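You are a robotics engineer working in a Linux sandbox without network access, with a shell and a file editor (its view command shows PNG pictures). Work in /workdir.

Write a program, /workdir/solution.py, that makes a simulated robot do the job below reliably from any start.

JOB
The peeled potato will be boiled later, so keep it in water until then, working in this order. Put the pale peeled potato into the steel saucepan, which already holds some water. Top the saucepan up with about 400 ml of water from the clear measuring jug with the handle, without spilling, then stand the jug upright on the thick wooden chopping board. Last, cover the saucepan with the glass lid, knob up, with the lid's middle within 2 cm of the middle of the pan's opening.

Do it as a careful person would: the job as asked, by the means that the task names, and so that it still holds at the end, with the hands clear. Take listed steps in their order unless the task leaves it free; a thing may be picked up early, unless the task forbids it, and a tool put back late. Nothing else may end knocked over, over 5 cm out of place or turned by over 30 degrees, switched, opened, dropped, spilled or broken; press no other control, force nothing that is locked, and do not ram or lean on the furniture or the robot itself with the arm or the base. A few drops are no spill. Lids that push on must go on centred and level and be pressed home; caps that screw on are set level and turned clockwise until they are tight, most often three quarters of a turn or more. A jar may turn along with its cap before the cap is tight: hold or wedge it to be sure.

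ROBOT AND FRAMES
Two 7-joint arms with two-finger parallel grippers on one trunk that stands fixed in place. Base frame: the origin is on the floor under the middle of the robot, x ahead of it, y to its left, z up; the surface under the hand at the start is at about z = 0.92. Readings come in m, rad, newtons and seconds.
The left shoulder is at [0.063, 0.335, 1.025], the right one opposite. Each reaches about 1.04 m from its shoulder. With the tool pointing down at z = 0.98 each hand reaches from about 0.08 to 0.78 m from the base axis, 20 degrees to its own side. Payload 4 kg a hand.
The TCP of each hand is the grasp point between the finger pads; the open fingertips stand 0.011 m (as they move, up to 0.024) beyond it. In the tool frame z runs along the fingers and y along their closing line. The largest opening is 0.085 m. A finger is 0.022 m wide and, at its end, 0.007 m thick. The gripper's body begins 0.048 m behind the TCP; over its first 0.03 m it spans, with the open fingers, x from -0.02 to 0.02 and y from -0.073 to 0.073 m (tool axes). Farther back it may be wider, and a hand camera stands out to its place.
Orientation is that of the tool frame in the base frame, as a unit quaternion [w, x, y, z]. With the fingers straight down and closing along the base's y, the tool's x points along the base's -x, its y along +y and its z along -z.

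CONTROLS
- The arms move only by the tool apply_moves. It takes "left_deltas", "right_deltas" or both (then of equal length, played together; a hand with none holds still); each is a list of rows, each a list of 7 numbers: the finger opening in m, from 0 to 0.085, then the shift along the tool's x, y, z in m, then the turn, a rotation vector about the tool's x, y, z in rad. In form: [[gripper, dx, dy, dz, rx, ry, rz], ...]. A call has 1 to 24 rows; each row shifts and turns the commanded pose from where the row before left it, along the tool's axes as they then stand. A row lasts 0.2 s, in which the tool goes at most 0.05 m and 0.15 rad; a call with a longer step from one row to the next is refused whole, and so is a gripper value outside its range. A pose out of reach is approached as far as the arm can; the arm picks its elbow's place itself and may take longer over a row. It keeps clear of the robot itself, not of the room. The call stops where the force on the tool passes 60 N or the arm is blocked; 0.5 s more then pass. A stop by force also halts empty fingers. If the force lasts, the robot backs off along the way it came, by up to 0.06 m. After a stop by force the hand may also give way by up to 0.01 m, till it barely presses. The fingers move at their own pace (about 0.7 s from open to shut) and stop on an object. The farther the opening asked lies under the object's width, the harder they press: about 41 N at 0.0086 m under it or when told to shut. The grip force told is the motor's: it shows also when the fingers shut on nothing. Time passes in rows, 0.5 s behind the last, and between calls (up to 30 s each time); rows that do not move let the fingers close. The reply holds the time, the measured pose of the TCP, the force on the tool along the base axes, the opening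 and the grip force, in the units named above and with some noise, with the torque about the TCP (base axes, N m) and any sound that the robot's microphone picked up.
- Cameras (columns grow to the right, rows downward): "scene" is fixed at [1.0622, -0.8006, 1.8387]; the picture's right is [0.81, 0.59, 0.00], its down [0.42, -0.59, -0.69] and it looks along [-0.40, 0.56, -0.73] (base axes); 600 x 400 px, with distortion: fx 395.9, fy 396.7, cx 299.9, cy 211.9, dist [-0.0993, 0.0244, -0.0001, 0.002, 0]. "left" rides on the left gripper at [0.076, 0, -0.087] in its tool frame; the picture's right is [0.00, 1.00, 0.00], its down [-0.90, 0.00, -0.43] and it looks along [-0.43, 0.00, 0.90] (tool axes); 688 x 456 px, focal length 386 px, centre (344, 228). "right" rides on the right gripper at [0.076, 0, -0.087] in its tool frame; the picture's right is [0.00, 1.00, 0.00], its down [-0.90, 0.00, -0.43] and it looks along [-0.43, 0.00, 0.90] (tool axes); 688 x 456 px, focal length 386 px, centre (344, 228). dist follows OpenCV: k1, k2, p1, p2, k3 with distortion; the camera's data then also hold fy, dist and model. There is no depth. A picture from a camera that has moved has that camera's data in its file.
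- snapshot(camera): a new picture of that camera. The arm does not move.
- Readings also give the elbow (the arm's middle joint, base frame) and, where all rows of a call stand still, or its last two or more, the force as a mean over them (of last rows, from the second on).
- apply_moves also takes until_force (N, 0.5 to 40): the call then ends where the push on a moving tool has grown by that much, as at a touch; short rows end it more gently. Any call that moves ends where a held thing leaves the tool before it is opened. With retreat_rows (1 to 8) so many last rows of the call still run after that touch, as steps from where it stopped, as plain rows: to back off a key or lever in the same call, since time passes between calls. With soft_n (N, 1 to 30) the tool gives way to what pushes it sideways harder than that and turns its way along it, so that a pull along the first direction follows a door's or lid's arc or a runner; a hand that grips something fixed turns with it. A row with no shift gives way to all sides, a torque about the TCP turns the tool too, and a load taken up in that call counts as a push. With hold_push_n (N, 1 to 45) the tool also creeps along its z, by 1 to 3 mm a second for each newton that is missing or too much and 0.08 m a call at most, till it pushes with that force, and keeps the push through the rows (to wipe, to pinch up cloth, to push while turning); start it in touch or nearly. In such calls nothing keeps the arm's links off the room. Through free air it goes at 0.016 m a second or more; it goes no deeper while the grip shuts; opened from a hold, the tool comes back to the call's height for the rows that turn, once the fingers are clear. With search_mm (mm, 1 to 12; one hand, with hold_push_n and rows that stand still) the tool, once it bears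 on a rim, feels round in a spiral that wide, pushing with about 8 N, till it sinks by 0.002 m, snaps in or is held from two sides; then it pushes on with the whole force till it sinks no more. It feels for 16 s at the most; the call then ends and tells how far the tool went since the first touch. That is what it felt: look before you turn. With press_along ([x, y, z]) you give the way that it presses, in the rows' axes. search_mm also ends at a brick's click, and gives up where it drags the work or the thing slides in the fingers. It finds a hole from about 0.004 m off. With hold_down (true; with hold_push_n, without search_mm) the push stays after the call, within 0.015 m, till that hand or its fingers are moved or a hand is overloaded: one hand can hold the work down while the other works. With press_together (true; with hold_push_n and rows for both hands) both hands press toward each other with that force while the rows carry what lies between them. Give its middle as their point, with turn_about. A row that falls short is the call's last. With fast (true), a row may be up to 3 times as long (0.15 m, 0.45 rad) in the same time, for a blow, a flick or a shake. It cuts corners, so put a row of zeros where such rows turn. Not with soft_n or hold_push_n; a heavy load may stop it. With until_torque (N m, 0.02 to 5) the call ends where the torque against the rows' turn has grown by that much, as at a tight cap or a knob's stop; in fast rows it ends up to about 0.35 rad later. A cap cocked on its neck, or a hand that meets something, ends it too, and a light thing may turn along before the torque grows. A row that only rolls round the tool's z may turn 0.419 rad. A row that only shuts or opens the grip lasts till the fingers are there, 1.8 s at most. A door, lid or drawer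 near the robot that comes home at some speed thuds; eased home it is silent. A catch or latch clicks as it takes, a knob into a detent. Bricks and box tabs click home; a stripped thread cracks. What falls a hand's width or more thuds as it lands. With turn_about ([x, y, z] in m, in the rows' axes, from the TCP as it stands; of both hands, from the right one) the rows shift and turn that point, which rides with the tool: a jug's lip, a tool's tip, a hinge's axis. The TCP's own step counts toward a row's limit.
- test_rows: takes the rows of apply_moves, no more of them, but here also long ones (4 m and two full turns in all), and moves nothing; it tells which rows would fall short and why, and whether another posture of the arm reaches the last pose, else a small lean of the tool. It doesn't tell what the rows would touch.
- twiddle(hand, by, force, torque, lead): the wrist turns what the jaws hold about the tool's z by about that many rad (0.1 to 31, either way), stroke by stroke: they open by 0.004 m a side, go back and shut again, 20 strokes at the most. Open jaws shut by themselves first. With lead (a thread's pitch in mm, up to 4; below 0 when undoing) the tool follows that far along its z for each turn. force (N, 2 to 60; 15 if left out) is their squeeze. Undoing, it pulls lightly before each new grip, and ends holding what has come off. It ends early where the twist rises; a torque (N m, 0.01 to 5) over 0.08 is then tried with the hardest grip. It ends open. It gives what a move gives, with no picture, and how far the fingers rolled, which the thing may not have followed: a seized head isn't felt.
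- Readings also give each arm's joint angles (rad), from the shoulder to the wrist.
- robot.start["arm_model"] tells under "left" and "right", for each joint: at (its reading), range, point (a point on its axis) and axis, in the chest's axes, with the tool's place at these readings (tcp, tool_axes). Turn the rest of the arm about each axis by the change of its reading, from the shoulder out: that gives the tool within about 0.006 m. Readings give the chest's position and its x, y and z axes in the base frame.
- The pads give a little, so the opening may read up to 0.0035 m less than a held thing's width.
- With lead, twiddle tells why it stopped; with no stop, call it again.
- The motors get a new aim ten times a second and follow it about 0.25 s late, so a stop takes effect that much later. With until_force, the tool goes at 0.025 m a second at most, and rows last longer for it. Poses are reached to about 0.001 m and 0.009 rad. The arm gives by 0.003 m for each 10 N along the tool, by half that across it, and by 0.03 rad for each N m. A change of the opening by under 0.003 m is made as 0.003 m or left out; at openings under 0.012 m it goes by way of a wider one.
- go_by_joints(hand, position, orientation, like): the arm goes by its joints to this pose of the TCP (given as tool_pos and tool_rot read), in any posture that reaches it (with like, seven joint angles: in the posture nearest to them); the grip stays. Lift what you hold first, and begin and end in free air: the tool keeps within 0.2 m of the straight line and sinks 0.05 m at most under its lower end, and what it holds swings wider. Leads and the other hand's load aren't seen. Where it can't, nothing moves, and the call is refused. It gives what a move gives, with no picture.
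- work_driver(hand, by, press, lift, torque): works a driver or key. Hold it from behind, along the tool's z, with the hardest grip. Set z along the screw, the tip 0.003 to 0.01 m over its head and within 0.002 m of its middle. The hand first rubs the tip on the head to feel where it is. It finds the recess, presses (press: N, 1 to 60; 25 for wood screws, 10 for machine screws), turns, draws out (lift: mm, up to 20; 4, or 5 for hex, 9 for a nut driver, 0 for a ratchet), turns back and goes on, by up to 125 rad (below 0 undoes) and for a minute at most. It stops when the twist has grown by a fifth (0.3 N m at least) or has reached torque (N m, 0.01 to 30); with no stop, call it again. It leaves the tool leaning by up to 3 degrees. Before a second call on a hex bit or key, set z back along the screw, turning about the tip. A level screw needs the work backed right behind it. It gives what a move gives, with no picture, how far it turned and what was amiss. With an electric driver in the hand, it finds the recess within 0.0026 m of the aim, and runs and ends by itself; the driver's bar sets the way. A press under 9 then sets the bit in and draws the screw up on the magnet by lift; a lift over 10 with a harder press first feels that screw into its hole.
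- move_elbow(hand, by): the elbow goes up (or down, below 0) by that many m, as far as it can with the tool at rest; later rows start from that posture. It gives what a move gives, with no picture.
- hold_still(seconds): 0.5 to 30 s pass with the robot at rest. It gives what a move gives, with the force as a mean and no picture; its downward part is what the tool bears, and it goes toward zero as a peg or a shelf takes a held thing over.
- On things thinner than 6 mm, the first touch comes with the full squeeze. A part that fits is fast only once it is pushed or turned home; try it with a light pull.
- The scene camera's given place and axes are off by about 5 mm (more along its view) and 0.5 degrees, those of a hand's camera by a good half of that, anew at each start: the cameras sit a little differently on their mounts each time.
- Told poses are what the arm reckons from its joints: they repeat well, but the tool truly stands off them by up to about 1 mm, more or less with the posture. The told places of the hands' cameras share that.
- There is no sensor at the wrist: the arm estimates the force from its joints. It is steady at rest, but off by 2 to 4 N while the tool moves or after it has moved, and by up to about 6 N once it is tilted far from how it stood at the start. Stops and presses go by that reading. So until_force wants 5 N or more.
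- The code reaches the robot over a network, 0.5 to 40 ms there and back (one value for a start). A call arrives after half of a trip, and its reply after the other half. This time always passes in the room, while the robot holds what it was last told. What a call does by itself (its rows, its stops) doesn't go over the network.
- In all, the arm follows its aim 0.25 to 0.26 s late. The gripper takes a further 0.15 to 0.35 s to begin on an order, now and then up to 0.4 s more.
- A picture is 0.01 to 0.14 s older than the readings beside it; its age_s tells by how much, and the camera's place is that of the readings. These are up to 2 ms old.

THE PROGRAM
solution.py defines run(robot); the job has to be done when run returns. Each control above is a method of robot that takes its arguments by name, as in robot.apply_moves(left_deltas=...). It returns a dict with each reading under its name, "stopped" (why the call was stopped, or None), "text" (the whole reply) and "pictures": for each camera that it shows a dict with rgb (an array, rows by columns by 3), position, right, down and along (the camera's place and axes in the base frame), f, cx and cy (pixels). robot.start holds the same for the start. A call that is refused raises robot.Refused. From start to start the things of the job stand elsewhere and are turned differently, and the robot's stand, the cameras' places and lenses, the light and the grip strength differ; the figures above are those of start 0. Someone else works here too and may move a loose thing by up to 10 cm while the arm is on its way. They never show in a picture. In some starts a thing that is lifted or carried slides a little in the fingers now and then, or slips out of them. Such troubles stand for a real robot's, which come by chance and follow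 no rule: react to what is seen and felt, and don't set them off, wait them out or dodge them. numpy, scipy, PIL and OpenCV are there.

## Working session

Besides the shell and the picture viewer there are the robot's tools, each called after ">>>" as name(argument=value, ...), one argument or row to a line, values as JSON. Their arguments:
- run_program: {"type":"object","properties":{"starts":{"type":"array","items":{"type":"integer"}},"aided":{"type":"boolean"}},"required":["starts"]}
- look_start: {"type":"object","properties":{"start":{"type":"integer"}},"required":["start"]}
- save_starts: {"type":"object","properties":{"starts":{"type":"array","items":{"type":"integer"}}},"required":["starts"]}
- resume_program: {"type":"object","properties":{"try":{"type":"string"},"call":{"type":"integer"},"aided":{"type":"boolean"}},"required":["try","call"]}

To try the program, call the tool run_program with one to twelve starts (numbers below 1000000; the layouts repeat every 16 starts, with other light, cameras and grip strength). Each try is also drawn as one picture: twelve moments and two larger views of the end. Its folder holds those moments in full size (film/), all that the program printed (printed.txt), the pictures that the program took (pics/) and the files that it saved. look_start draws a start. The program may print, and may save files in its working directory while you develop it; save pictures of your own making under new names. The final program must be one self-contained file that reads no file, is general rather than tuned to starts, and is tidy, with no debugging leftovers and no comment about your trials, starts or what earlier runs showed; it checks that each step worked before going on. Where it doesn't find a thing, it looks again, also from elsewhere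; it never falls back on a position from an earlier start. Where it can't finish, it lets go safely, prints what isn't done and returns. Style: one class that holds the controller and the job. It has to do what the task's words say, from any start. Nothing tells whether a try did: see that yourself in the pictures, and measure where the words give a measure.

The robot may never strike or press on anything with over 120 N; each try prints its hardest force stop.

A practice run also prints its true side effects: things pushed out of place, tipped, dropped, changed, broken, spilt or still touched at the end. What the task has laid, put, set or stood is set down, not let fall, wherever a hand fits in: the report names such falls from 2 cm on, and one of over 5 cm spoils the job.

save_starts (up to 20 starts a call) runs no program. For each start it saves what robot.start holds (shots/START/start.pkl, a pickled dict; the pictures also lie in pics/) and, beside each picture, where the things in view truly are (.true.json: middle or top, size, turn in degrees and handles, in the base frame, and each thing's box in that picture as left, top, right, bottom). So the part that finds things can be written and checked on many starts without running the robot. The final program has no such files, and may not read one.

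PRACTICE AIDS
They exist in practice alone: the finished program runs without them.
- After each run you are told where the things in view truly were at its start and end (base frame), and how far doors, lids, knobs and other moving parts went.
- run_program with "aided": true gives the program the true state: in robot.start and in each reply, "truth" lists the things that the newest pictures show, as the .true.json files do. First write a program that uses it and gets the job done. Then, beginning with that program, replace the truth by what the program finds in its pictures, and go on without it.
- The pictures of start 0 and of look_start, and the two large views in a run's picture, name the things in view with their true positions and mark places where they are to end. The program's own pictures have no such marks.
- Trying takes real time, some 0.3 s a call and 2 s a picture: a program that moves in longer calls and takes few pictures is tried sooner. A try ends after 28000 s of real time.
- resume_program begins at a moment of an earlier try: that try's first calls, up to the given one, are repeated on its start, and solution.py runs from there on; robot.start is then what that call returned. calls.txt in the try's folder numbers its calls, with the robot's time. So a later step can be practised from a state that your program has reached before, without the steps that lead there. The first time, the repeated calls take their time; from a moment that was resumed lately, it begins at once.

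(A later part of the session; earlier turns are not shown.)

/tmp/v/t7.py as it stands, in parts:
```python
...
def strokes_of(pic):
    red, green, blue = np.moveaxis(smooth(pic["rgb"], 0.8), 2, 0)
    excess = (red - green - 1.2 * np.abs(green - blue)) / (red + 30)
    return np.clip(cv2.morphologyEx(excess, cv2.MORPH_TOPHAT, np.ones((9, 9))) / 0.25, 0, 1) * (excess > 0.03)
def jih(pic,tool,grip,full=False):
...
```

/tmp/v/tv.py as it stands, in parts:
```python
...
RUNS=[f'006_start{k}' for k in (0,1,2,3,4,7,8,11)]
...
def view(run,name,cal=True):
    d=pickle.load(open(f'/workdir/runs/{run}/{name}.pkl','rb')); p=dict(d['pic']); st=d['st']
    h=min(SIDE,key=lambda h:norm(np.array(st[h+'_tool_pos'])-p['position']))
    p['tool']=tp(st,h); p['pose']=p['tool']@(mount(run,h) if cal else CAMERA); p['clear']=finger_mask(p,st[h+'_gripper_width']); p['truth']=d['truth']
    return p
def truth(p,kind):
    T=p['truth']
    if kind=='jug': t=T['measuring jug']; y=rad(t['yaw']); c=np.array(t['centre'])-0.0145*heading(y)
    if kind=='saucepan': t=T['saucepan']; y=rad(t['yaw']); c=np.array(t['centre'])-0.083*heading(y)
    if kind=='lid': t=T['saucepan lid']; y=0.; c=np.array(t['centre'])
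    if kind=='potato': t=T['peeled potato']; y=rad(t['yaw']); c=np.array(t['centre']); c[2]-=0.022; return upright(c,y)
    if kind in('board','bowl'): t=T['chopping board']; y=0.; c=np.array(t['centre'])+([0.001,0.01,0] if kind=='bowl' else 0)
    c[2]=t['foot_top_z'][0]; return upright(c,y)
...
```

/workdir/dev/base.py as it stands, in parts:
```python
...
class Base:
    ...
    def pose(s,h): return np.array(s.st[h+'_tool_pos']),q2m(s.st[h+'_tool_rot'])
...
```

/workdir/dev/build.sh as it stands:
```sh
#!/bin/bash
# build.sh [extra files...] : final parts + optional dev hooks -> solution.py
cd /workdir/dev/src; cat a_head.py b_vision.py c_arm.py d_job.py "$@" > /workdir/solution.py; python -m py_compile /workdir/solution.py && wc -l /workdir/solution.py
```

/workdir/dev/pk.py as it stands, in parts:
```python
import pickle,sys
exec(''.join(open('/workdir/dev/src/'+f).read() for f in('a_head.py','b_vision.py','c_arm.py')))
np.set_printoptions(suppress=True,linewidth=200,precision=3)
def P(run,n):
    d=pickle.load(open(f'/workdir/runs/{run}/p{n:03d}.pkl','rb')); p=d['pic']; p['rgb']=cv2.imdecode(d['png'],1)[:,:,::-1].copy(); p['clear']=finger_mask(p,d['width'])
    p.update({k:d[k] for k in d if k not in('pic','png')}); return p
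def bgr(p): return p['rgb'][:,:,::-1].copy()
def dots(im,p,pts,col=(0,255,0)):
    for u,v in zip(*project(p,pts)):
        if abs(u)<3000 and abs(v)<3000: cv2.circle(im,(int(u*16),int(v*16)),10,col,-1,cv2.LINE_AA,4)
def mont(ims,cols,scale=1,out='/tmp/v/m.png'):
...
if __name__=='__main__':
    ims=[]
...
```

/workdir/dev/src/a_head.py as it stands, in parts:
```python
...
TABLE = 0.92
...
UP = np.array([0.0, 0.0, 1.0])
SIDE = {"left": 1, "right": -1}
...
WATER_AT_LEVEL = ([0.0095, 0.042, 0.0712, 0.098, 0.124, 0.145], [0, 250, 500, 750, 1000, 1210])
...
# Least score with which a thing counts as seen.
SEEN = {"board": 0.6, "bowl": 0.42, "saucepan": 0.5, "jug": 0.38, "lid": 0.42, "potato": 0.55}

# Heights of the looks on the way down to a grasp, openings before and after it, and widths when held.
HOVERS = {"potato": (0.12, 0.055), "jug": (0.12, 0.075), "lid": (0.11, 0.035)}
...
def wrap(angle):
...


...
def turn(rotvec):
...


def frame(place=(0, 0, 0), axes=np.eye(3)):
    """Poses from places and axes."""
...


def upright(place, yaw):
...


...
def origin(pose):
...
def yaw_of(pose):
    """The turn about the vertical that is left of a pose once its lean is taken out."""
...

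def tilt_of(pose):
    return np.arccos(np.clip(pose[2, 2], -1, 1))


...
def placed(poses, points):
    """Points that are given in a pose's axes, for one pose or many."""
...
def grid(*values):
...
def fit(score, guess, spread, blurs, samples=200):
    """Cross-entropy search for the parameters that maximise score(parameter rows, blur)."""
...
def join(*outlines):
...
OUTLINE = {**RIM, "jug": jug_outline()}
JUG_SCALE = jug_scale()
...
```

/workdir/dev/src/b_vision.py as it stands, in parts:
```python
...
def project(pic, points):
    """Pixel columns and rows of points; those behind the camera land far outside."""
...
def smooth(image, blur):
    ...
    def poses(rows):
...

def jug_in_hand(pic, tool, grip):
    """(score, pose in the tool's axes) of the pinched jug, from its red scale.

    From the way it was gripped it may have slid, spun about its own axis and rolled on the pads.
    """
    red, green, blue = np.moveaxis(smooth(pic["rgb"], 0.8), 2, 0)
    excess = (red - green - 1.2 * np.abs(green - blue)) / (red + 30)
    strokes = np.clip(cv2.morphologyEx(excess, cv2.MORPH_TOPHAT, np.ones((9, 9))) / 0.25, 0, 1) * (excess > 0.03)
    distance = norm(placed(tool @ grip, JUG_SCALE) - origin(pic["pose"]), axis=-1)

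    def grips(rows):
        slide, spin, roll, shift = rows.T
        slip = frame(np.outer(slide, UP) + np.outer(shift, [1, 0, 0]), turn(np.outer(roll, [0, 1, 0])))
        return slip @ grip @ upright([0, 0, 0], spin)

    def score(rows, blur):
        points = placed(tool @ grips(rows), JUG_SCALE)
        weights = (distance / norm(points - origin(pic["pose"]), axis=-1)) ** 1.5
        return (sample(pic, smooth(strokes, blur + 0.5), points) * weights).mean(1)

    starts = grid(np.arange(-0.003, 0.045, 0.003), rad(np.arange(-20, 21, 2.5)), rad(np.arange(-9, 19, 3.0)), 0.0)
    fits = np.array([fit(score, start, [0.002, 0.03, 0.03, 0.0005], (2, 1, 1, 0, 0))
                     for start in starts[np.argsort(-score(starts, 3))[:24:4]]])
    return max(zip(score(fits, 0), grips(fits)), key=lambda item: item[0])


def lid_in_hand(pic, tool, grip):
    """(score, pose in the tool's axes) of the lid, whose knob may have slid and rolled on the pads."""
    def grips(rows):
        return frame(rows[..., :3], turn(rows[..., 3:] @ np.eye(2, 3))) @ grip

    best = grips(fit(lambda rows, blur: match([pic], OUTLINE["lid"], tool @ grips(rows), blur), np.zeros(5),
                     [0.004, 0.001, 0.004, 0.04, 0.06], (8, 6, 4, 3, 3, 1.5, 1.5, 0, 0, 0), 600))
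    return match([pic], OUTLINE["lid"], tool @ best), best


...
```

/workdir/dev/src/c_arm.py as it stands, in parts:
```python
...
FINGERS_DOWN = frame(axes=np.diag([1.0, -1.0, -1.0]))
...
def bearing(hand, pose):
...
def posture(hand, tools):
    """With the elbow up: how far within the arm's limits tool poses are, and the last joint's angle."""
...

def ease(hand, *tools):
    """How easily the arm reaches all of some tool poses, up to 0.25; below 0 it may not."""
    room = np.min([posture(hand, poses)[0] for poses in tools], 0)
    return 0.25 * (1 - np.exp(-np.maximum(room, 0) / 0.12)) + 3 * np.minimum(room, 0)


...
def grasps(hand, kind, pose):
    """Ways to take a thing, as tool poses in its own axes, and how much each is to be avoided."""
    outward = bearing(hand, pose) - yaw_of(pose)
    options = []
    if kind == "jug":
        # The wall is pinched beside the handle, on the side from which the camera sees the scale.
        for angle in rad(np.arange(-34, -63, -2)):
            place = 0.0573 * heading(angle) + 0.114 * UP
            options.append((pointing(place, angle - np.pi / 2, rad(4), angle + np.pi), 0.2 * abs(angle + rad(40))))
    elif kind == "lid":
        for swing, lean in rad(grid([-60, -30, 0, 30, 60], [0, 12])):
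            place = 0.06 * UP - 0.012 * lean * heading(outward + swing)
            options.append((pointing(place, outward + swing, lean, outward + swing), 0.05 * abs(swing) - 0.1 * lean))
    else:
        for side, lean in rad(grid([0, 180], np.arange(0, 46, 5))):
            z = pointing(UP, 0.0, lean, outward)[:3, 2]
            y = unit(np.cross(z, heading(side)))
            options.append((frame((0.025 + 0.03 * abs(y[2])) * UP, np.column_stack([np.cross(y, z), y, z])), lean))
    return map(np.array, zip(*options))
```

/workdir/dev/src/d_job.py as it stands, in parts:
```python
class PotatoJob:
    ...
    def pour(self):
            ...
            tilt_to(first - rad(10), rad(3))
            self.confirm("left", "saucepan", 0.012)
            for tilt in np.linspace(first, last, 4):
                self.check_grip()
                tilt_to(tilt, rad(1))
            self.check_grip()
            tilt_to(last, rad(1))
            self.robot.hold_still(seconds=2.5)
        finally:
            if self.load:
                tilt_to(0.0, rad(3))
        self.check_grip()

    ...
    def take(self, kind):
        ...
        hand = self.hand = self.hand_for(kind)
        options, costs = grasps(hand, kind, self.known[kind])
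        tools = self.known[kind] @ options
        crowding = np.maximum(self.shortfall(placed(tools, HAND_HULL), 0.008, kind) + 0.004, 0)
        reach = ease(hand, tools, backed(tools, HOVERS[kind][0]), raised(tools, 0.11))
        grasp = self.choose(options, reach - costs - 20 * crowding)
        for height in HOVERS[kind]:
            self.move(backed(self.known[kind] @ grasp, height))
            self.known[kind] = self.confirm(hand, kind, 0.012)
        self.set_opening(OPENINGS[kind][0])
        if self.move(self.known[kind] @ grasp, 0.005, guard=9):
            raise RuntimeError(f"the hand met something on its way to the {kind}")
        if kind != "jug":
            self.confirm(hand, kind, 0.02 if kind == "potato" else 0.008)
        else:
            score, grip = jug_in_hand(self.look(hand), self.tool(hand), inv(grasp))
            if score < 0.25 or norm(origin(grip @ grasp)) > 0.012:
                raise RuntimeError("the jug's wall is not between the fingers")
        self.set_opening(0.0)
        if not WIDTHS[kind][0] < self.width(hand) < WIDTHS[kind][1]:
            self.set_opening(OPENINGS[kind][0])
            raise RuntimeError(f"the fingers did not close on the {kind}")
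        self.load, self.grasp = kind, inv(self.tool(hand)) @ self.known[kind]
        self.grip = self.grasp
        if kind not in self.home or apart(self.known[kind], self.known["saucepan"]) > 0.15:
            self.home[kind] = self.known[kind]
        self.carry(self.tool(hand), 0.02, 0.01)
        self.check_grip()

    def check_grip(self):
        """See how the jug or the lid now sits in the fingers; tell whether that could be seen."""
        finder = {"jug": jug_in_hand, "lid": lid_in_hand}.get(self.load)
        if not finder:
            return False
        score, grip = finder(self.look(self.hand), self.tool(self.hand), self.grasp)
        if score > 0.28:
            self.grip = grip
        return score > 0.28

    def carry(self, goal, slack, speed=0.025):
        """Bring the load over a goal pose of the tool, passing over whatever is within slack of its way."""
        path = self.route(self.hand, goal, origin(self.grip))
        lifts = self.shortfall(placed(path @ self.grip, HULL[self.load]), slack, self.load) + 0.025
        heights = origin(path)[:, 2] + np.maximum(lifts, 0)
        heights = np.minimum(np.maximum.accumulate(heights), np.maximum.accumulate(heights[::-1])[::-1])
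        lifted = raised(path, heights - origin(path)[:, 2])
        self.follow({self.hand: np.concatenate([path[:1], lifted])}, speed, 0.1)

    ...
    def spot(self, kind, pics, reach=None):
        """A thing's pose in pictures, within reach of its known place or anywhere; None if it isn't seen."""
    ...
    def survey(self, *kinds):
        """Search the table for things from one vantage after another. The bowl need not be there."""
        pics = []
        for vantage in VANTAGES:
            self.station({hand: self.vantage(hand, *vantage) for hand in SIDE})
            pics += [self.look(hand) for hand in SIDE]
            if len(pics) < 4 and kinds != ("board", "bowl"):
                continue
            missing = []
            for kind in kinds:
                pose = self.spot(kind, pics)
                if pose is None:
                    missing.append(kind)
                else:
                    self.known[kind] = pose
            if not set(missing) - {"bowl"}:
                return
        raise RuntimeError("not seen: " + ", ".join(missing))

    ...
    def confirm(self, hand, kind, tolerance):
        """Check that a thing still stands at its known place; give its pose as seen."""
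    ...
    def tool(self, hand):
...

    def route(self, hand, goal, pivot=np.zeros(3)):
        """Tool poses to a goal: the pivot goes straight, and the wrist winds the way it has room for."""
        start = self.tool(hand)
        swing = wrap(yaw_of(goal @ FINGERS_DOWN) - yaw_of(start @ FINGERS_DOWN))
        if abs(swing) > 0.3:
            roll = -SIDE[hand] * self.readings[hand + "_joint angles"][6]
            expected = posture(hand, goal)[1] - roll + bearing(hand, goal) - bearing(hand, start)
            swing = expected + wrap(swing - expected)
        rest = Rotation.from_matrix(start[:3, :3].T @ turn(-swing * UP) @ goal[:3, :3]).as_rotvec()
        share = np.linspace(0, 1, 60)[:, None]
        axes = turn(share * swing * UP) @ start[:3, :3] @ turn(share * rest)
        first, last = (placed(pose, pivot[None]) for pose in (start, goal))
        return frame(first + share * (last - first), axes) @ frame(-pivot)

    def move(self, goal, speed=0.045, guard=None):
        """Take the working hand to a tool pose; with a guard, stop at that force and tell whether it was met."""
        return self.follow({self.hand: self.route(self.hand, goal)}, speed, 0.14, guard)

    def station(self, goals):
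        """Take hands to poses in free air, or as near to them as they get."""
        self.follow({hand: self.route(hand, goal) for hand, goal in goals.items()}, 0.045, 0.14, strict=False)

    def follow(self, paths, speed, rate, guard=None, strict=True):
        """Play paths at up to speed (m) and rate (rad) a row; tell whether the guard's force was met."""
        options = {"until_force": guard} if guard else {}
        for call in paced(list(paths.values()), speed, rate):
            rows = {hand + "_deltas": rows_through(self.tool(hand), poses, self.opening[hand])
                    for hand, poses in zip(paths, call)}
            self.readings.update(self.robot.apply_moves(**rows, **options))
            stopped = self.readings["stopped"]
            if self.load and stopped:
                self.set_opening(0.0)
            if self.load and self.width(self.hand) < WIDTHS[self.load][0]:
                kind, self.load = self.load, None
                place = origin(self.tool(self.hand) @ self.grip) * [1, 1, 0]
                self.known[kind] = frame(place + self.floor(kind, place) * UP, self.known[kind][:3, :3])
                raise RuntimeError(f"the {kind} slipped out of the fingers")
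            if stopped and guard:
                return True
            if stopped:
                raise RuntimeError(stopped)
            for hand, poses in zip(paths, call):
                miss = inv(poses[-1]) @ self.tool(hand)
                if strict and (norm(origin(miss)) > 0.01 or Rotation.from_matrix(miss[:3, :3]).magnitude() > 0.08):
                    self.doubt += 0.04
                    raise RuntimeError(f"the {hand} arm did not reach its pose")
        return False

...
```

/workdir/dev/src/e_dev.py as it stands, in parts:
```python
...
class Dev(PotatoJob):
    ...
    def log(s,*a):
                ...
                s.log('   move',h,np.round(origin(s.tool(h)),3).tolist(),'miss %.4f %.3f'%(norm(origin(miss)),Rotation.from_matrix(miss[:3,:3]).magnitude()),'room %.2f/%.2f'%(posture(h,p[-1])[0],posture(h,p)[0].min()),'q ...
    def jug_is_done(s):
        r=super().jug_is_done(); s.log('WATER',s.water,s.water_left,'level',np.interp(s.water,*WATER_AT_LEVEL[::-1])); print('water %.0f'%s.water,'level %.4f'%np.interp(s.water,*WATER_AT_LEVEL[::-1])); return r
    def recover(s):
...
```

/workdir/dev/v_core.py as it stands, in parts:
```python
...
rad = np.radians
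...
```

```bash
cat > /tmp/v/t8.py <<'EOF'
import sys; sys.path.insert(0,'/tmp/v')
from t7 import jih
exec(open('/tmp/v/tv.py').read())
np.set_printoptions(precision=0)
for run in RUNS:
    p=view(run,'jug_hover03'); G=inv(p['tool'])@truth(p,'jug'); out=[]
    for n in ['jug_hover03','jug_shut','jug_lift','jug_over','jug_70','jug_back','jug_board','jug_set']:
        q=view(run,n); r=jih(q,q['tool'],G,True)
        if len(r)==2: out.append('none'); continue
        sc,f,g,pr=r; J=q['tool']@g[0]; t=q['truth']['measuring jug']
        c=placed(J,np.array([[0.0145,0,0.0725]]))[0]
        out.append(f"{sc[0]:.2f} s{f[0,0]*1e3:.0f} {(c-t['centre'])*1000} t{np.degrees(tilt_of(J)):.0f}/{t['tilt']}")
    print(run[4:],' | '.join(out))
EOF
cd /workdir; python /tmp/v/t8.py
```

```text
start0 0.36 s2 [-0.  0. -2.] t1/0 | 0.36 s1 [ 2. -1.  0.] t0/0 | 0.40 s5 [ 0.  0. -1.] t1/1 | 0.45 s6 [ 1. -1. -3.] t1/1 | 0.47 s7 [ 0. -2.  1.] t67/67 | 0.43 s7 [ 0. -1. -1.] t4/4 | 0.41 s8 [-1. -2. -3.] t4/4 | 0.39 s7 [ 0. -1. -0.] t2/2
start1 0.38 s-1 [0. 0. 1.] t0/0 | 0.40 s1 [ 1.  0. -1.] t0/0 | 0.31 s-0 [0. 0. 0.] t1/1 | 0.39 s1 [-1.  1.  1.] t1/0 | 0.44 s5 [ 1. -1. -1.] t70/70 | 0.41 s4 [ 1. -0. -1.] t1/1 | 0.36 s3 [0. 0. 0.] t1/1 | 0.35 s3 [ 1.  0. -1.] t1/0
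start2 0.45 s1 [-0.  1. -1.] t0/0 | 0.50 s3 [-1.  0. -3.] t1/0 | 0.41 s6 [-2. -0. -3.] t1/1 | 0.49 s6 [ 1.  1. -3.] t2/1 | 0.44 s4 [ 0. -1. -2.] t69/70 | 0.47 s4 [-0.  1. -1.] t1/1 | 0.38 s5 [ 0. -0. -2.] t2/1 | 0.34 s7 [ 1. -0. -4.] t1/0
start3 0.41 s-2 [0. 0. 2.] t0/0 | 0.40 s3 [-1.  1. -3.] t1/0 | none | 0.03 s-4 [-87. 274. 128.] t27/0 | 0.01 s11 [-72. 270. 100.] t58/0 | 0.07 s22 [-88. 276. 102.] t29/0 | none | none
start4 0.43 s2 [-1.  0. -1.] t0/0 | 0.44 s4 [-1. -1. -4.] t1/0 | 0.40 s9 [-0. -0. -2.] t2/1 | 0.44 s11 [ 0.  1. -3.] t2/1 | 0.39 s11 [-0. -0.  0.] t67/66 | 0.46 s14 [ 0.  1. -3.] t5/4 | 0.42 s15 [ 0. -2. -4.] t5/5 | 0.40 s12 [ 0. -1. -1.] t4/4
start7 0.44 s-2 [0. 0. 3.] t1/0 | 0.45 s-2 [-0. -1.  3.] t0/0 | 0.44 s1 [ 0. -0.  0.] t0/1 | 0.38 s14 [ 1. -0.  1.] t1/1 | 0.46 s19 [ 2. -2.  1.] t67/67 | 0.43 s18 [ 1. -2. -1.] t4/5 | 0.28 s17 [ -0. -12.   8.] t10/1 | 0.44 s9 [ -1. -22.  23.] t24/0
start8 0.40 s-0 [-0. -0.  1.] t0/0 | 0.36 s-0 [0. 1. 0.] t0/0 | 0.34 s2 [-1.  1. -2.] t1/1 | 0.33 s2 [ 1. -1. -2.] t0/1 | 0.36 s1 [ 0. -0. -0.] t70/70 | 0.38 s2 [ 0. -0. -2.] t0/0 | 0.37 s-1 [-0.  0.  2.] t1/1 | 0.28 s1 [-0. -1. -1.] t0/0
start11 0.43 s2 [-0. -0. -1.] t1/0 | 0.40 s4 [-0. -1. -3.] t1/0 | 0.37 s9 [-0. -1. -2.] t2/1 | 0.41 s8 [ 0.  3. -1.] t1/1 | 0.43 s12 [ 2. -2. -1.] t68/68 | 0.45 s13 [ 1.  2. -4.] t3/3 | 0.38 s17 [ 2. -0. -7.] t5/4 | 0.33 s14 [ 1.  1. -4.] t3/3
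```

```bash
cat > /tmp/v/t9.py <<'EOF'
import sys; sys.path.insert(0,'/tmp/v')
from t7 import jih,dots,mont,strokes_of
exec(open('/tmp/v/tv.py').read())
np.set_printoptions(precision=2)
ims=[]
for run,n in [('006_start7','jug_back'),('006_start7','jug_board'),('006_start7','jug_set'),('006_start8','jug_set')]:
    p=view(run,'jug_hover03'); G=inv(p['tool'])@truth(p,'jug')
    q=view(run,n); sc,f,g,pr=jih(q,q['tool'],G,True); J=q['tool']@g[0]
    print(sc,f[:,0]*1e3,np.degrees(f[:,2]),pr)
    im=q['rgb'][:,:,::-1].copy(); ims.append(im[:400,280:].copy()); dots(im,q,placed(J,JUG_SCALE)); dots(im,q,placed(J,OUTLINE['jug'][0]),(255,255,0)); ims.append(im[:400,280:])
    ims.append(np.uint8(np.dstack([strokes_of(q)*255]*3))[:400,280:])
mont(ims,6,0.8)
EOF
cd /workdir; python /tmp/v/t9.py
```

```text
[0.43 0.43 0.42 0.41 0.41 0.38 0.32 0.24] [17.6  17.75 19.31 17.12 16.7  17.11 16.49 14.45] [ 4.22  4.26  4.37  4.13  4.06  3.39  2.45 -3.01] [[0.76 0.76 0.74 0.73 0.73 0.69 0.62 0.54]
 [0.56 0.56 0.56 0.56 0.55 0.55 0.52 0.47]]
[0.28 0.28 0.28 0.28 0.26 0.26 0.26 0.24] [17.04 16.48 16.33 14.94 21.97 10.83 18.86 24.04] [-10.7  -10.67 -10.73 -10.76  -3.29 -11.35  -3.79   0.75] [[0.72 0.72 0.72 0.71 0.71 0.69 0.7  0.72]
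 [0.4  0.4  0.4  0.39 0.37 0.38 0.37 0.33]]
[0.44 0.44 0.42 0.42 0.36 0.3  0.3  0.25] [ 8.51 11.18  4.81 10.94 15.81 20.69 21.98 16.83] [-24.18 -24.13 -23.81 -25.01 -21.09   0.16   0.41 -10.89] [[0.68 0.67 0.67 0.67 0.62 0.75 0.75 0.71]
 [0.65 0.66 0.65 0.63 0.62 0.4  0.4  0.36]]
[0.28 0.28 0.27 0.27 0.27 0.26 0.23 0.2 ] [ 0.92  0.32  0.66  0.01 -0.12  2.36  1.22 -7.07] [  0.03  -0.14  -0.1   -0.03  -0.14   0.48   0.33 -13.6 ] [[0.72 0.72 0.72 0.72 0.72 0.69 0.67 0.55]
 [0.38 0.38 0.38 0.38 0.38 0.37 0.35 0.37]]
```

View /tmp/v/m.png

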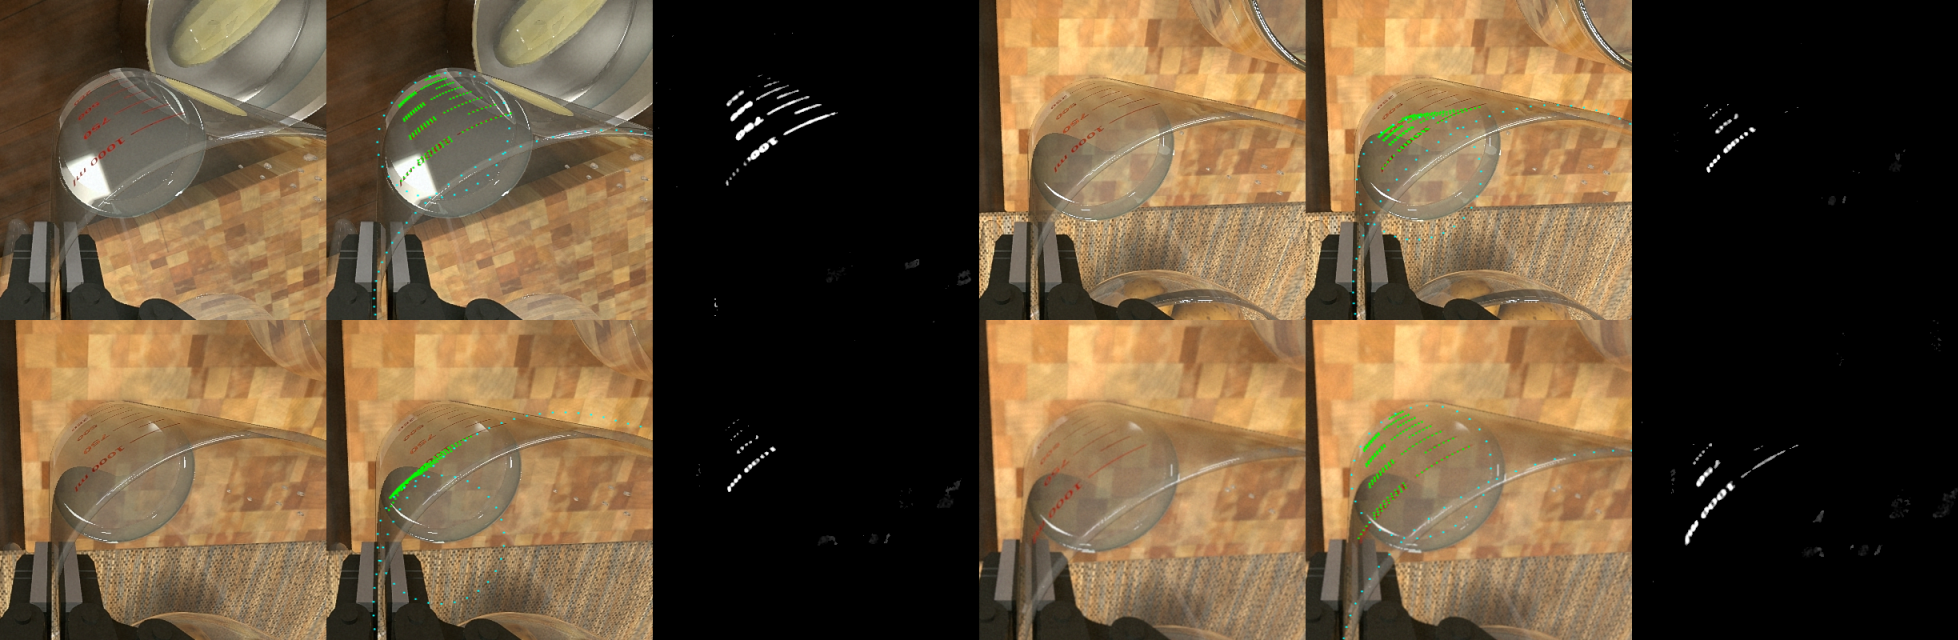

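```bash
cat > /tmp/v/t10.py <<'EOF'
import sys; sys.path.insert(0,'/tmp/v')
from t7 import mont,P
exec(open('/tmp/v/tv.py').read())
def strokes_of(pic):
    red, green, blue = np.moveaxis(np.log(smooth(pic["rgb"], 0.8) + 25), 2, 0)
    red, green, blue = (x - cv2.blur(x,(11,11)) for x in (red,green,blue))
    return np.clip((red-green-np.abs(green-blue))/0.12,0,1)
def strokes2(pic):
    image = np.log(smooth(pic["rgb"], 0.8) + 25)
    red, green, blue = np.moveaxis(image - np.log(cv2.medianBlur(pic["rgb"], 15) + 25.0), 2, 0)
    return np.clip((red-green-np.abs(green-blue))/0.12,0,1)
if __name__=='__main__':
  ims=[]
  for q in [view(*a) for a in [('006_start7','jug_back'),('006_start7','jug_board'),('006_start7','jug_set'),('006_start8','jug_set'),('006_start11','jug_70')]]+[P('010_start0',26),P('010_start1',30),P('010_start1',34)]:
    im=q['rgb'][:,:,::-1].copy(); ims.append(im[50:350,300:560].copy())
    for f in strokes_of,strokes2: ims.append(np.uint8(np.dstack([f(q)*255]*3))[50:350,300:560])
  mont(ims,6,1)
EOF
cd /workdir; python /tmp/v/t10.py
```

```text
(no output)
```

View /tmp/v/m.png

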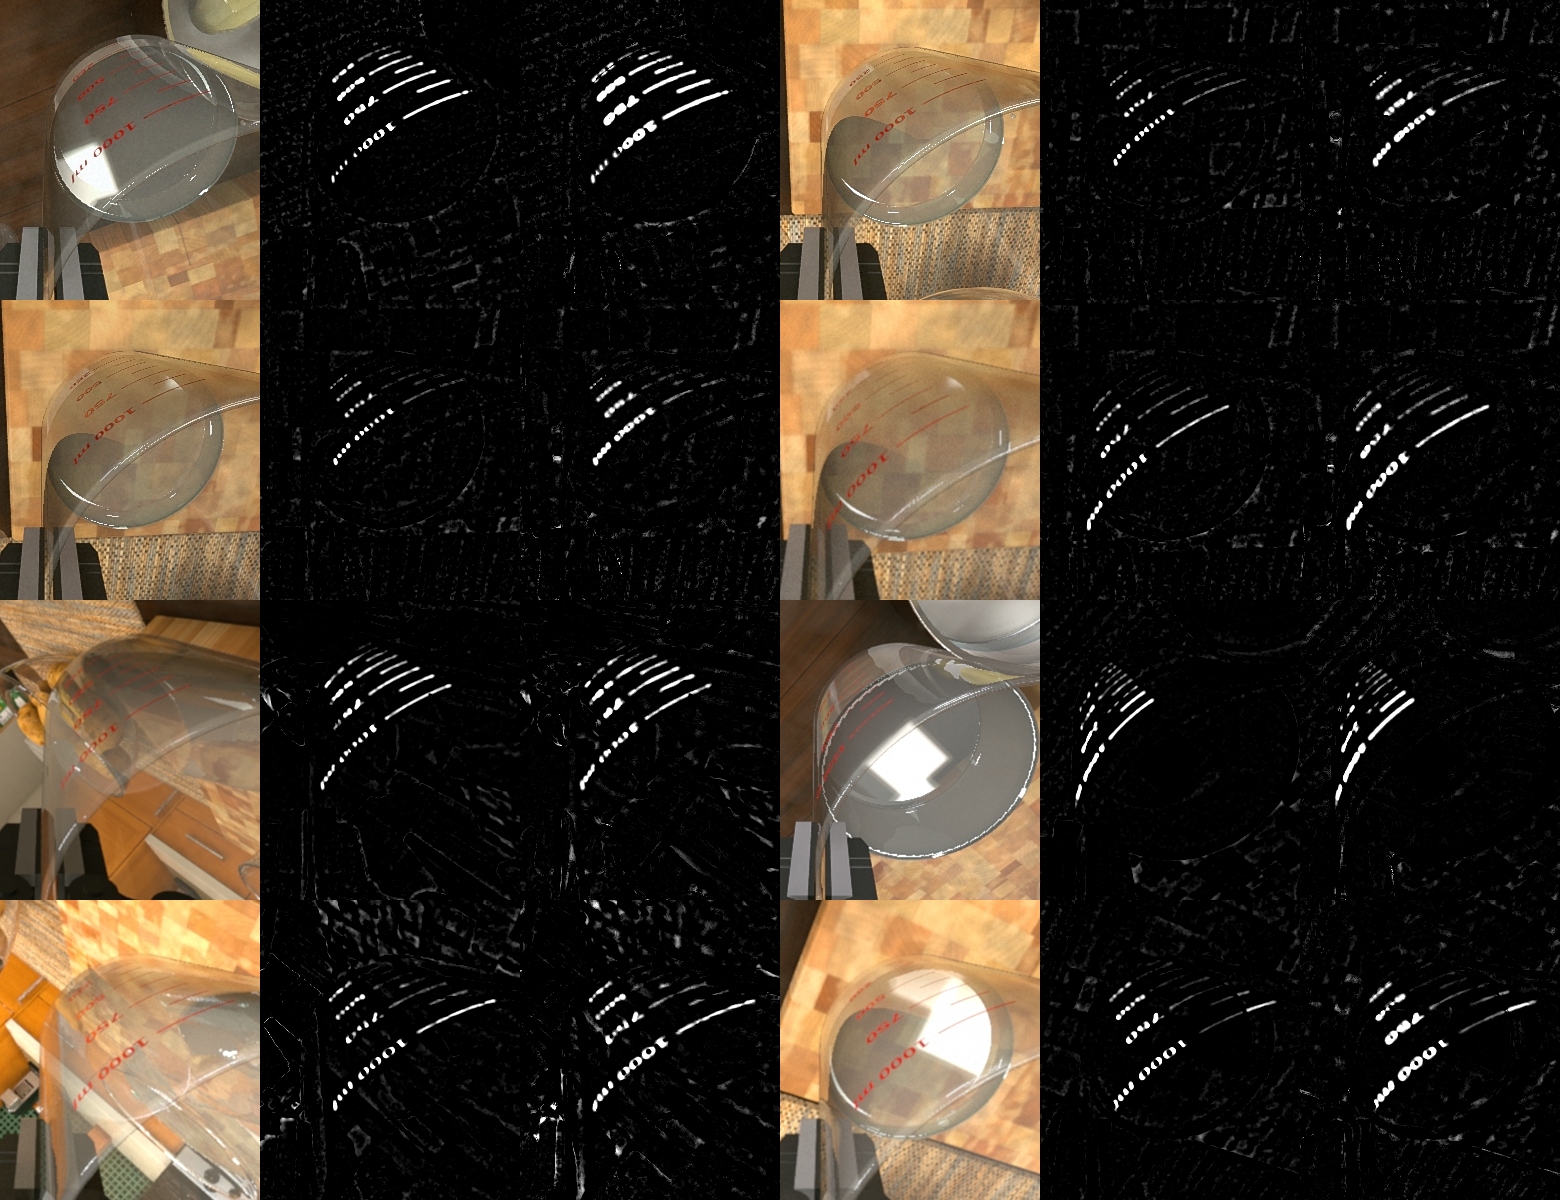

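```bash
cd /workdir/dev/src; python - <<'EOF'
s=open('b_vision.py').read()
a=s.index('def jug_in_hand'); b=s.index('def lid_in_hand')
s=s[:a]+'''def red_marks(pic, count=80):
    """Columns and rows of some of the pixels of thin red strokes ahead of the fingers."""
    image = np.log(smooth(pic["rgb"], 0.8) + 25)
    red, green, blue = np.moveaxis(image - cv2.blur(image, (11, 11)), 2, 0)
    redness = red - green - np.abs(green - blue)
    redness[:, :330] = redness[:, 540:] = 0
    rows, columns = np.nonzero(redness > 0.055)
    picks = np.linspace(0, len(rows) - 1, count).astype(int)
    return np.float32([columns[picks], rows[picks]]) if len(rows) > count else np.zeros((2, 1), np.float32)


def jug_in_hand(pic, tool, grip):
    """(score, pose in the tool's axes) of the pinched jug, from its red scale.

    From the way it was gripped it may have slid, spun about its own axis and rolled on the pads.
    """
    marks = red_marks(pic)

    def grips(rows):
        slide, spin, roll, shift = rows.T
        slip = frame(np.outer(slide, UP) + np.outer(shift, [1, 0, 0]), turn(np.outer(roll, [0, 1, 0])))
        return slip @ grip @ upright([0, 0, 0], spin)

    def score(rows, blur):
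        columns, lines = np.float32(project(pic, placed(tool @ grips(rows), JUG_SCALE)))
        gaps = (columns[..., None] - marks[0]) ** 2 + (lines[..., None] - marks[1]) ** 2
        explained, shown = ((1 / (1 + gaps.min(axis) / (3.5 + blur) ** 2)).mean(1) for axis in (1, 2))
        return explained * shown - 2000 * rows[:, 3] ** 2 - rows[:, 2] ** 2

    starts = grid(np.arange(-0.002, 0.056, 0.004), rad(np.arange(-20, 21, 4)), rad(np.arange(-12, 25, 4)), 0.0)
    fits = np.array([fit(score, start, [0.002, 0.03, 0.03, 0.0005], (3, 2, 1, 0, 0, 0), 100)
                     for start in starts[np.argsort(-score(starts, 4))[:24:3]]])
    return max(zip(score(fits, 0), grips(fits)), key=lambda item: item[0])


'''+s[b:]
open('b_vision.py','w').write(s)
EOF
cat > /tmp/v/t8.py <<'EOF'
import sys; sys.path.insert(0,'/workdir/dev')
from pk import P
exec(open('/tmp/v/tv.py').read())
np.set_printoptions(precision=0)
def rep(q,G):
    s,g=jug_in_hand(q,q['tool'],G); J=q['tool']@g; t=q['truth']['measuring jug']
    c=placed(J,np.array([[0.0145,0,0.0725]]))[0]
    return f"{s:.2f} s{origin(g@inv(G))[2]*1e3:.0f} {(c-t['centre'])*1000} t{np.degrees(tilt_of(J)):.0f}/{t['tilt']}"
for run in RUNS:
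    p=view(run,'jug_hover03'); G=inv(p['tool'])@truth(p,'jug')
    print(run[4:],' | '.join(rep(view(run,n),G) for n in ['jug_hover03','jug_shut','jug_lift','jug_over','jug_70','jug_back','jug_board','jug_set']))
for run,ns in (('010_start0',[24,26,28,29]),('010_start1',[22,24,26,27,28,29,30,31,34])):
    print(run[4:],' | '.join(rep(P(run,n),P(run,n)['grasp']) for n in ns))
EOF
python /tmp/v/t8.py
```

```text
start0 0.45 s-0 [-1. -0.  1.] t1/0 | 0.47 s3 [ 2. -0. -2.] t1/0 | 0.39 s2 [-1. -0.  3.] t1/1 | 0.46 s3 [ 0. -1.  0.] t1/1 | 0.46 s8 [ 1. -3.  0.] t67/67 | 0.45 s5 [ 0. -1.  1.] t4/4 | 0.39 s5 [-1. -1. -1.] t4/4 | 0.44 s8 [ 0. -1. -1.] t2/2
start1 0.45 s1 [ 0.  0. -1.] t1/0 | 0.38 s-1 [ 0. -0.  2.] t0/0 | 0.36 s-0 [-1.  0.  0.] t1/1 | 0.48 s5 [ 0.  1. -2.] t1/0 | 0.45 s4 [ 1. -1. -0.] t70/70 | 0.45 s3 [ 0. -0. -0.] t1/1 | 0.40 s2 [-0.  0.  1.] t1/1 | 0.41 s2 [0. 0. 1.] t1/0
start2 0.46 s1 [-0.  1. -1.] t0/0 | 0.47 s2 [-1. -0. -2.] t0/0 | 0.49 s5 [-2. -0. -2.] t1/1 | 0.46 s7 [ 1.  0. -4.] t2/1 | 0.51 s4 [ 1. -2. -1.] t69/70 | 0.51 s5 [ 0.  1. -2.] t1/1 | 0.40 s4 [ 0.  0. -2.] t2/1 | 0.36 s5 [ 1.  0. -3.] t1/0
start3 0.45 s-3 [1. 0. 4.] t1/0 | 0.41 s4 [-1.  2. -3.] t1/0 | 0.00 s54 [-116.   41.   59.] t0/0 | 0.00 s54 [-57. 272.  70.] t0/0 | 0.01 s-2 [-65. 282. 118.] t70/0 | 0.00 s54 [-57. 272.  69.] t0/0 | 0.00 s54 [185.  39.  48.] t0/0 | 0.00 s54 [185.  40. -23.] t0/0
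start4 0.50 s3 [-1.  0. -2.] t0/0 | 0.45 s3 [-1. -1. -3.] t1/0 | 0.40 s10 [-0. -0. -2.] t2/1 | 0.46 s12 [ 1.  1. -4.] t2/1 | 0.42 s15 [ 3. -3. -1.] t67/66 | 0.48 s14 [ 0.  1. -3.] t5/4 | 0.43 s13 [ 0. -1. -2.] t5/5 | 0.45 s13 [ 0. -1. -2.] t4/4
start7 0.45 s0 [0. 0. 0.] t0/0 | 0.45 s-0 [ 0. -0.  1.] t0/0 | 0.44 s-2 [-0. -1.  3.] t0/1 | 0.40 s15 [ 1. -0.  0.] t1/1 | 0.43 s17 [ 1. -0.  2.] t68/67 | 0.46 s16 [ 1. -2.  0.] t4/5 | 0.40 s22 [ 1. -0.  0.] t2/1 | 0.39 s22 [-0. -1. -0.] t1/0
start8 0.47 s2 [-1. -1. -2.] t1/0 | 0.41 s0 [0. 1. 0.] t0/0 | 0.40 s0 [-0.  1.  0.] t1/1 | 0.37 s1 [ 1. -1. -0.] t0/1 | 0.37 s1 [ 0. -0.  0.] t70/70 | 0.38 s1 [ 0. -0. -0.] t0/0 | 0.38 s2 [-0. -0. -1.] t1/1 | 0.32 s-0 [-0. -0. -0.] t0/0
start11 0.43 s3 [-1. -0. -3.] t1/0 | 0.46 s6 [-1. -1. -6.] t1/0 | 0.43 s12 [-1. -1. -5.] t2/1 | 0.43 s10 [ 1.  3. -3.] t1/1 | 0.49 s14 [ 2. -3. -2.] t68/68 | 0.49 s15 [ 1.  2. -5.] t4/3 | 0.42 s16 [ 2. -0. -6.] t5/4 | 0.39 s14 [ 1.  0. -5.] t3/3
start0 0.46 s5 [-1.  2. -5.] t2/1 | 0.47 s46 [ 2.  4. -7.] t1/2 | 0.15 s54 [28. -3.  3.] t33/26 | 0.12 s53 [26.  1.  7.] t47/37
start1 0.36 s7 [-0.  4. -7.] t2/1 | 0.42 s8 [ 4.  1. -8.] t0/2 | 0.34 s6 [ 4. -0. -5.] t38/39 | 0.35 s5 [ 3. -0. -4.] t48/49 | 0.35 s3 [ 3. -0. -4.] t55/56 | 0.37 s6 [ 5. -2. -4.] t62/63 | 0.34 s7 [ 6. -2. -4.] t69/70 | 0.42 s4 [ 2.  2. -4.] t0/1 | 0.34 s5 [ 2.  1. -5.] t0/1
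```

```bash
cat > /tmp/v/t11.py <<'EOF'
import sys; sys.path.insert(0,'/workdir/dev')
from pk import *
np.set_printoptions(precision=0)
def rep(q,G):
    s,g=jug_in_hand(q,q['tool'],G); J=q['tool']@g; t=q['truth']['measuring jug']
    c=placed(J,np.array([[0.0145,0,0.0725]]))[0]
    return f"{s:.2f} s{origin(g@inv(G))[2]*1e3:.0f} {(c-t['centre'])*1000@q['tool'][:3,:3]}"
for run,ns in (('010_start0',[24,26]),('010_start1',[22,24,29,31])):
  q=P(run,ns[0]); T=inv(q['grasp']); print(run,'radius',norm(origin(T)[:2])*1000,origin(T)*1000, T[:3,1]*100)
  for lat in (0,-0.001,-0.002):
    for side in (0,1,2):
      print(lat,side,' | '.join(rep(P(run,n),frame([0,lat,0],turn([rad(side),0,0]))@P(run,n)['grasp']) for n in ns))
EOF
python /tmp/v/t11.py
```

```text
010_start0 radius 56.97035254976261 [ 33. -46. 114.] [-58.  81.   7.]
0 0 0.46 s5 [0. 2. 5.] | 0.47 s46 [1. 4. 7.]
0 1 0.45 s3 [-0.  1.  4.] | 0.48 s44 [1. 3. 7.]
0 2 0.43 s4 [-2. -0.  5.] | 0.46 s46 [-1.  2.  9.]
-0.001 0 0.48 s2 [0. 0. 1.] | 0.51 s42 [1. 2. 4.]
-0.001 1 0.48 s-1 [-0. -0. -1.] | 0.51 s43 [-0.  1.  5.]
-0.001 2 0.44 s-0 [-2. -1.  1.] | 0.47 s42 [-1.  0.  5.]
-0.002 0 0.44 s-4 [ 1. -1. -5.] | 0.49 s37 [ 1.  1. -2.]
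-0.002 1 0.45 s-4 [-0. -2. -4.] | 0.49 s38 [-0.  0.  1.]
-0.002 2 0.42 s-3 [-1. -3. -3.] | 0.46 s38 [-1. -1.  1.]
010_start1 radius 57.19875007436196 [ 47. -32. 114.] [-83.  55.   7.]
0 0 0.36 s7 [-1.  3.  7.] | 0.42 s8 [-2.  2.  8.] | 0.37 s6 [-1.  2.  6.] | 0.42 s4 [0. 2. 4.]
0 1 0.35 s6 [-1.  2.  7.] | 0.41 s4 [-2.  2.  5.] | 0.37 s6 [-1.  1.  7.] | 0.42 s4 [-0.  1.  5.]
0 2 0.34 s7 [-2.  1.  9.] | 0.40 s5 [-2.  1.  6.] | 0.34 s6 [-2. -0.  7.] | 0.40 s7 [-2.  0.  8.]
-0.001 0 0.36 s3 [-0.  2.  3.] | 0.44 s3 [-1.  1.  3.] | 0.37 s4 [-1.  1.  3.] | 0.45 s4 [0. 1. 4.]
-0.001 1 0.35 s3 [-0.  1.  3.] | 0.43 s4 [-2.  0.  4.] | 0.37 s3 [-1. -0.  4.] | 0.44 s4 [-0.  0.  4.]
-0.001 2 0.34 s2 [-1.  0.  3.] | 0.42 s4 [-3. -1.  5.] | 0.35 s3 [-2. -1.  4.] | 0.41 s3 [-1. -1.  5.]
-0.002 0 0.36 s0 [0. 1. 0.] | 0.44 s2 [-1.  0.  2.] | 0.37 s0 [ 0. -0. -0.] | 0.45 s3 [-0.  0.  3.]
-0.002 1 0.36 s-0 [-0. -0.  0.] | 0.43 s2 [-2. -1.  3.] | 0.38 s1 [-1. -1.  2.] | 0.44 s2 [-0. -1.  3.]
-0.002 2 0.35 s-0 [-1. -1.  1.] | 0.41 s2 [-3. -2.  3.] | 0.36 s1 [-2. -2.  2.] | 0.41 s1 [-1. -2.  2.]
```

```bash
cd /workdir/dev/src; python - <<'EOF'
s=open('d_job.py').read()
def rep(a,b,cnt=1):
    global s
    assert s.count(a)==cnt,(a,s.count(a)); s=s.replace(a,b)
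a=s.index('    def route('); b=s.index('    def move(')
s=s[:a]+'''    def route(self, hand, goal):
        """Tool poses to a goal. The hand, or the jug in it, goes straight and winds the way the wrist has room for."""
        start = self.tool(hand)
        body = self.grip if self.load == "jug" and hand == self.hand else FINGERS_DOWN
        first, last = start @ body, goal @ body
        swing = wrap(yaw_of(last) - yaw_of(first))
        if abs(swing) > 0.3:
            roll = -SIDE[hand] * self.joints(hand)[6]
            expected = posture(hand, goal)[1] - roll + bearing(hand, goal) - bearing(hand, start)
            swing = expected + wrap(swing - expected)
        leans = turn(np.linspace(lean_of(first), lean_of(last), 60))
        twists = turn(np.outer(yaw_of(first) + np.linspace(0, swing, 60), UP))
        return frame(np.linspace(origin(first), origin(last), 60), leans @ twists) @ inv(body)

'''+s[b:]
rep('''        self.follow({hand: self.route(hand, goal) for hand, goal in goals.items()}, 0.045, 0.14, strict=False)
''','''        self.follow({hand: self.route(hand, goal) for hand, goal in goals.items()}, 0.045, 0.14, strict=False)
        for hand, goal in goals.items():
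            wound = abs(self.joints(hand)[2]) > 0.9 or not reached(goal, self.tool(hand))
            if wound and min(origin(goal)[2], origin(self.tool(hand))[2]) > TABLE + 0.28:
                orientation = np.roll(Rotation.from_matrix(goal[:3, :3]).as_quat(), 1)
                with suppress(self.robot.Refused):
                    self.readings.update(self.robot.go_by_joints(
                        hand=hand, position=origin(goal).tolist(), orientation=orientation.tolist(),
                        like=elbow_up(hand, goal)))
''')
rep('''        """Take hands to poses in free air, or as near to them as they get."""''','''        """Take empty hands to poses in free air, or as near as they get; high up, unwind the arms."""''')
rep('''    def route(''','''    def joints(self, hand):
        return self.readings[hand + "_joint angles"]

    def route(''')
rep('''            for hand, poses in zip(paths, call):
                miss = inv(poses[-1]) @ self.tool(hand)
                if strict and (norm(origin(miss)) > 0.01 or Rotation.from_matrix(miss[:3, :3]).magnitude() > 0.08):
''','''            for hand, poses in zip(paths, call):
                if strict and not reached(poses[-1], self.tool(hand)):
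''')
rep("self.route(self.hand, goal, origin(self.grip))","self.route(self.hand, goal)")
rep('''            self.known[kind] = self.confirm(hand, kind, 0.012)
''','''            pose = self.confirm(hand, kind, 0.012)
            if kind != "potato":    # it has no sharp outline, and is best placed from farther off
                self.known[kind] = pose
''')
rep("score < 0.25 or norm(origin(grip @ grasp)) > 0.012","score < SEEN_IN_HAND or norm(origin(grip @ grasp)) > 0.025")
rep('''        self.load, self.grasp = kind, inv(self.tool(hand)) @ self.known[kind]
        self.grip = self.grasp
''','''        self.load, self.grasp, self.grip = kind, inv(grasp), inv(grasp)
''')
rep("score > 0.28","score > SEEN_IN_HAND",2)
rep('''                pose = self.spot(kind, pics)
''','''                pose = self.spot(kind, pics, 0.14 if kind == "board" and kind in self.known else None)
''')
open('d_job.py','w').write(s)

s=open('a_head.py').read()
rep('"board": 0.6,','"board": 0.66,')
rep('''"potato": 0.55}
''','''"potato": 0.55}
SEEN_IN_HAND = 0.24
''')
rep('''def tilt_of(pose):''','''def lean_of(pose):
    return Rotation.from_matrix(pose[:3, :3] @ turn(-yaw_of(pose) * UP)).as_rotvec()


def tilt_of(pose):''')
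open('a_head.py','w').write(s)

s=open('c_arm.py').read()
rep("0.0573 * heading","0.0558 * heading")
rep('''def ease(hand''','''def elbow_up(hand, tool):
    """Rough joint angles of the plain posture for a tool pose."""
    return [float(-SIDE[hand] * bearing(hand, tool)), 0.1, 0, 1.3, 0, 1.4, float(-SIDE[hand] * posture(hand, tool)[1])]


def reached(goal, tool):
    miss = inv(goal) @ tool
    return norm(origin(miss)) < 0.01 and Rotation.from_matrix(miss[:3, :3]).magnitude() < 0.08


def ease(hand''')
open('c_arm.py','w').write(s)

s=open('e_dev.py').read()
rep('''    def jug_is_done(s):''','''    def station(s,goals):
        q0={h:s.joints(h) for h in goals}; r=super().station(goals)
        if s.readings.get('_last_q')!=[s.joints(h) for h in SIDE]:
            for h in goals: s.log('   UNWOUND',h,np.round(origin(s.tool(h)),3).tolist(),np.round(s.joints(h),2).tolist(),s.readings['stopped'])
    def jug_is_done(s):''')
rep('''        finally:
            for h,p in paths.items():''','''        finally:
            s.readings['_last_q']=[s.joints(h) for h in SIDE]
            for h,p in paths.items():''')
rep("; print('water %.0f'%s.water,'level %.4f'%np.interp(s.water,*WATER_AT_LEVEL[::-1]))","; print('water %.0f'%s.water,end='; ')")
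open('e_dev.py','w').write(s)
EOF
../build.sh e_dev.py; cat /tmp/v/t4.py | head -60
```

```text
1060 /workdir/solution.py
import pickle,sys,types
exec(open('/workdir/solution.py').read().split('# ---- development')[0])
np.set_printoptions(suppress=True,linewidth=200,precision=2)
import json
for k in range(16):
    st=pickle.load(open(f'/workdir/shots/{k}/start.pkl','rb'))
    T={t['name']:t for t in json.load(open(f'/workdir/shots/{k}/pics/000_scene.true.json'))['things']}
    J=PotatoJob(types.SimpleNamespace(start=st,Refused=KeyError))
    def P(n,off,z,yaw=None):
        t=T[n]; y=rad(t['yaw']); c=np.array(t['centre'])-off*heading(y); c[2]=z; return upright(c,y if yaw is None else yaw)
    try: J.known={'jug':P('measuring jug',.0145,.92),'saucepan':P('saucepan',.083,.92),'lid':P('saucepan lid',0,.92,0.),'potato':P('peeled potato',0,.96),'board':P('chopping board',0,.92,0.)}
    except KeyError as e: print(k,'missing',e); continue
    J.known['bowl']=J.known['board']@frame([0,.01,0])
    out=[f"{ease(h,J.stand_by(h,kind)):.2f}" for h,kind in(('left','saucepan'),('right','saucepan'),('left','board'))]
    out+=[f"{ease(J.hand_for(kind),J.view_from_above(J.hand_for(kind),kind)):.2f}" for kind in('saucepan','jug','lid','potato')]
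    for kind in HOVERS:
        hand=J.hand_for(kind); o,c=grasps(hand,kind,J.known[kind]); tools=J.known[kind]@o
        crowd=np.maximum(J.shortfall(placed(tools,HAND_HULL),0.008,kind)+0.004,0); reach=ease(hand,tools,backed(tools,HOVERS[kind][0]),raised(tools,.11))
        i=np.argmax(reach-c-20*crowd); out.append(f"{kind} {hand[0]} #{i} r{reach[i]:.2f} c{crowd[i]:.3f} j7 {posture(hand,tools[i])[1]:.2f}")
        if kind=='jug': J.grip=inv(o[i])
    ways=rad(grid(np.arange(40,161,10),[0,15,30,45])); jugs=np.array([J.pouring(w,np.linspace(0,rad(78),9)) for w in ways])
    e=ease('right',*(jugs@inv(J.grip)).swapaxes(0,1)); i=np.argmax(e-2*origin(jugs)[:,4:,2].mean(1)-0.02*ways[:,1])
    out.append(f"pour {np.degrees(ways[i])} e{e[i]:.2f} lip {(placed(jugs[i],JUG_LIP[None])[::2,0,2]-1.017)*100} pan {np.degrees(yaw_of(J.known['saucepan'])):.0f}")
    print(k,' | '.join(out))
print([[round(float(ease(h,J.vantage(h,*v))),2) for h in SIDE] for v in VANTAGES])
```

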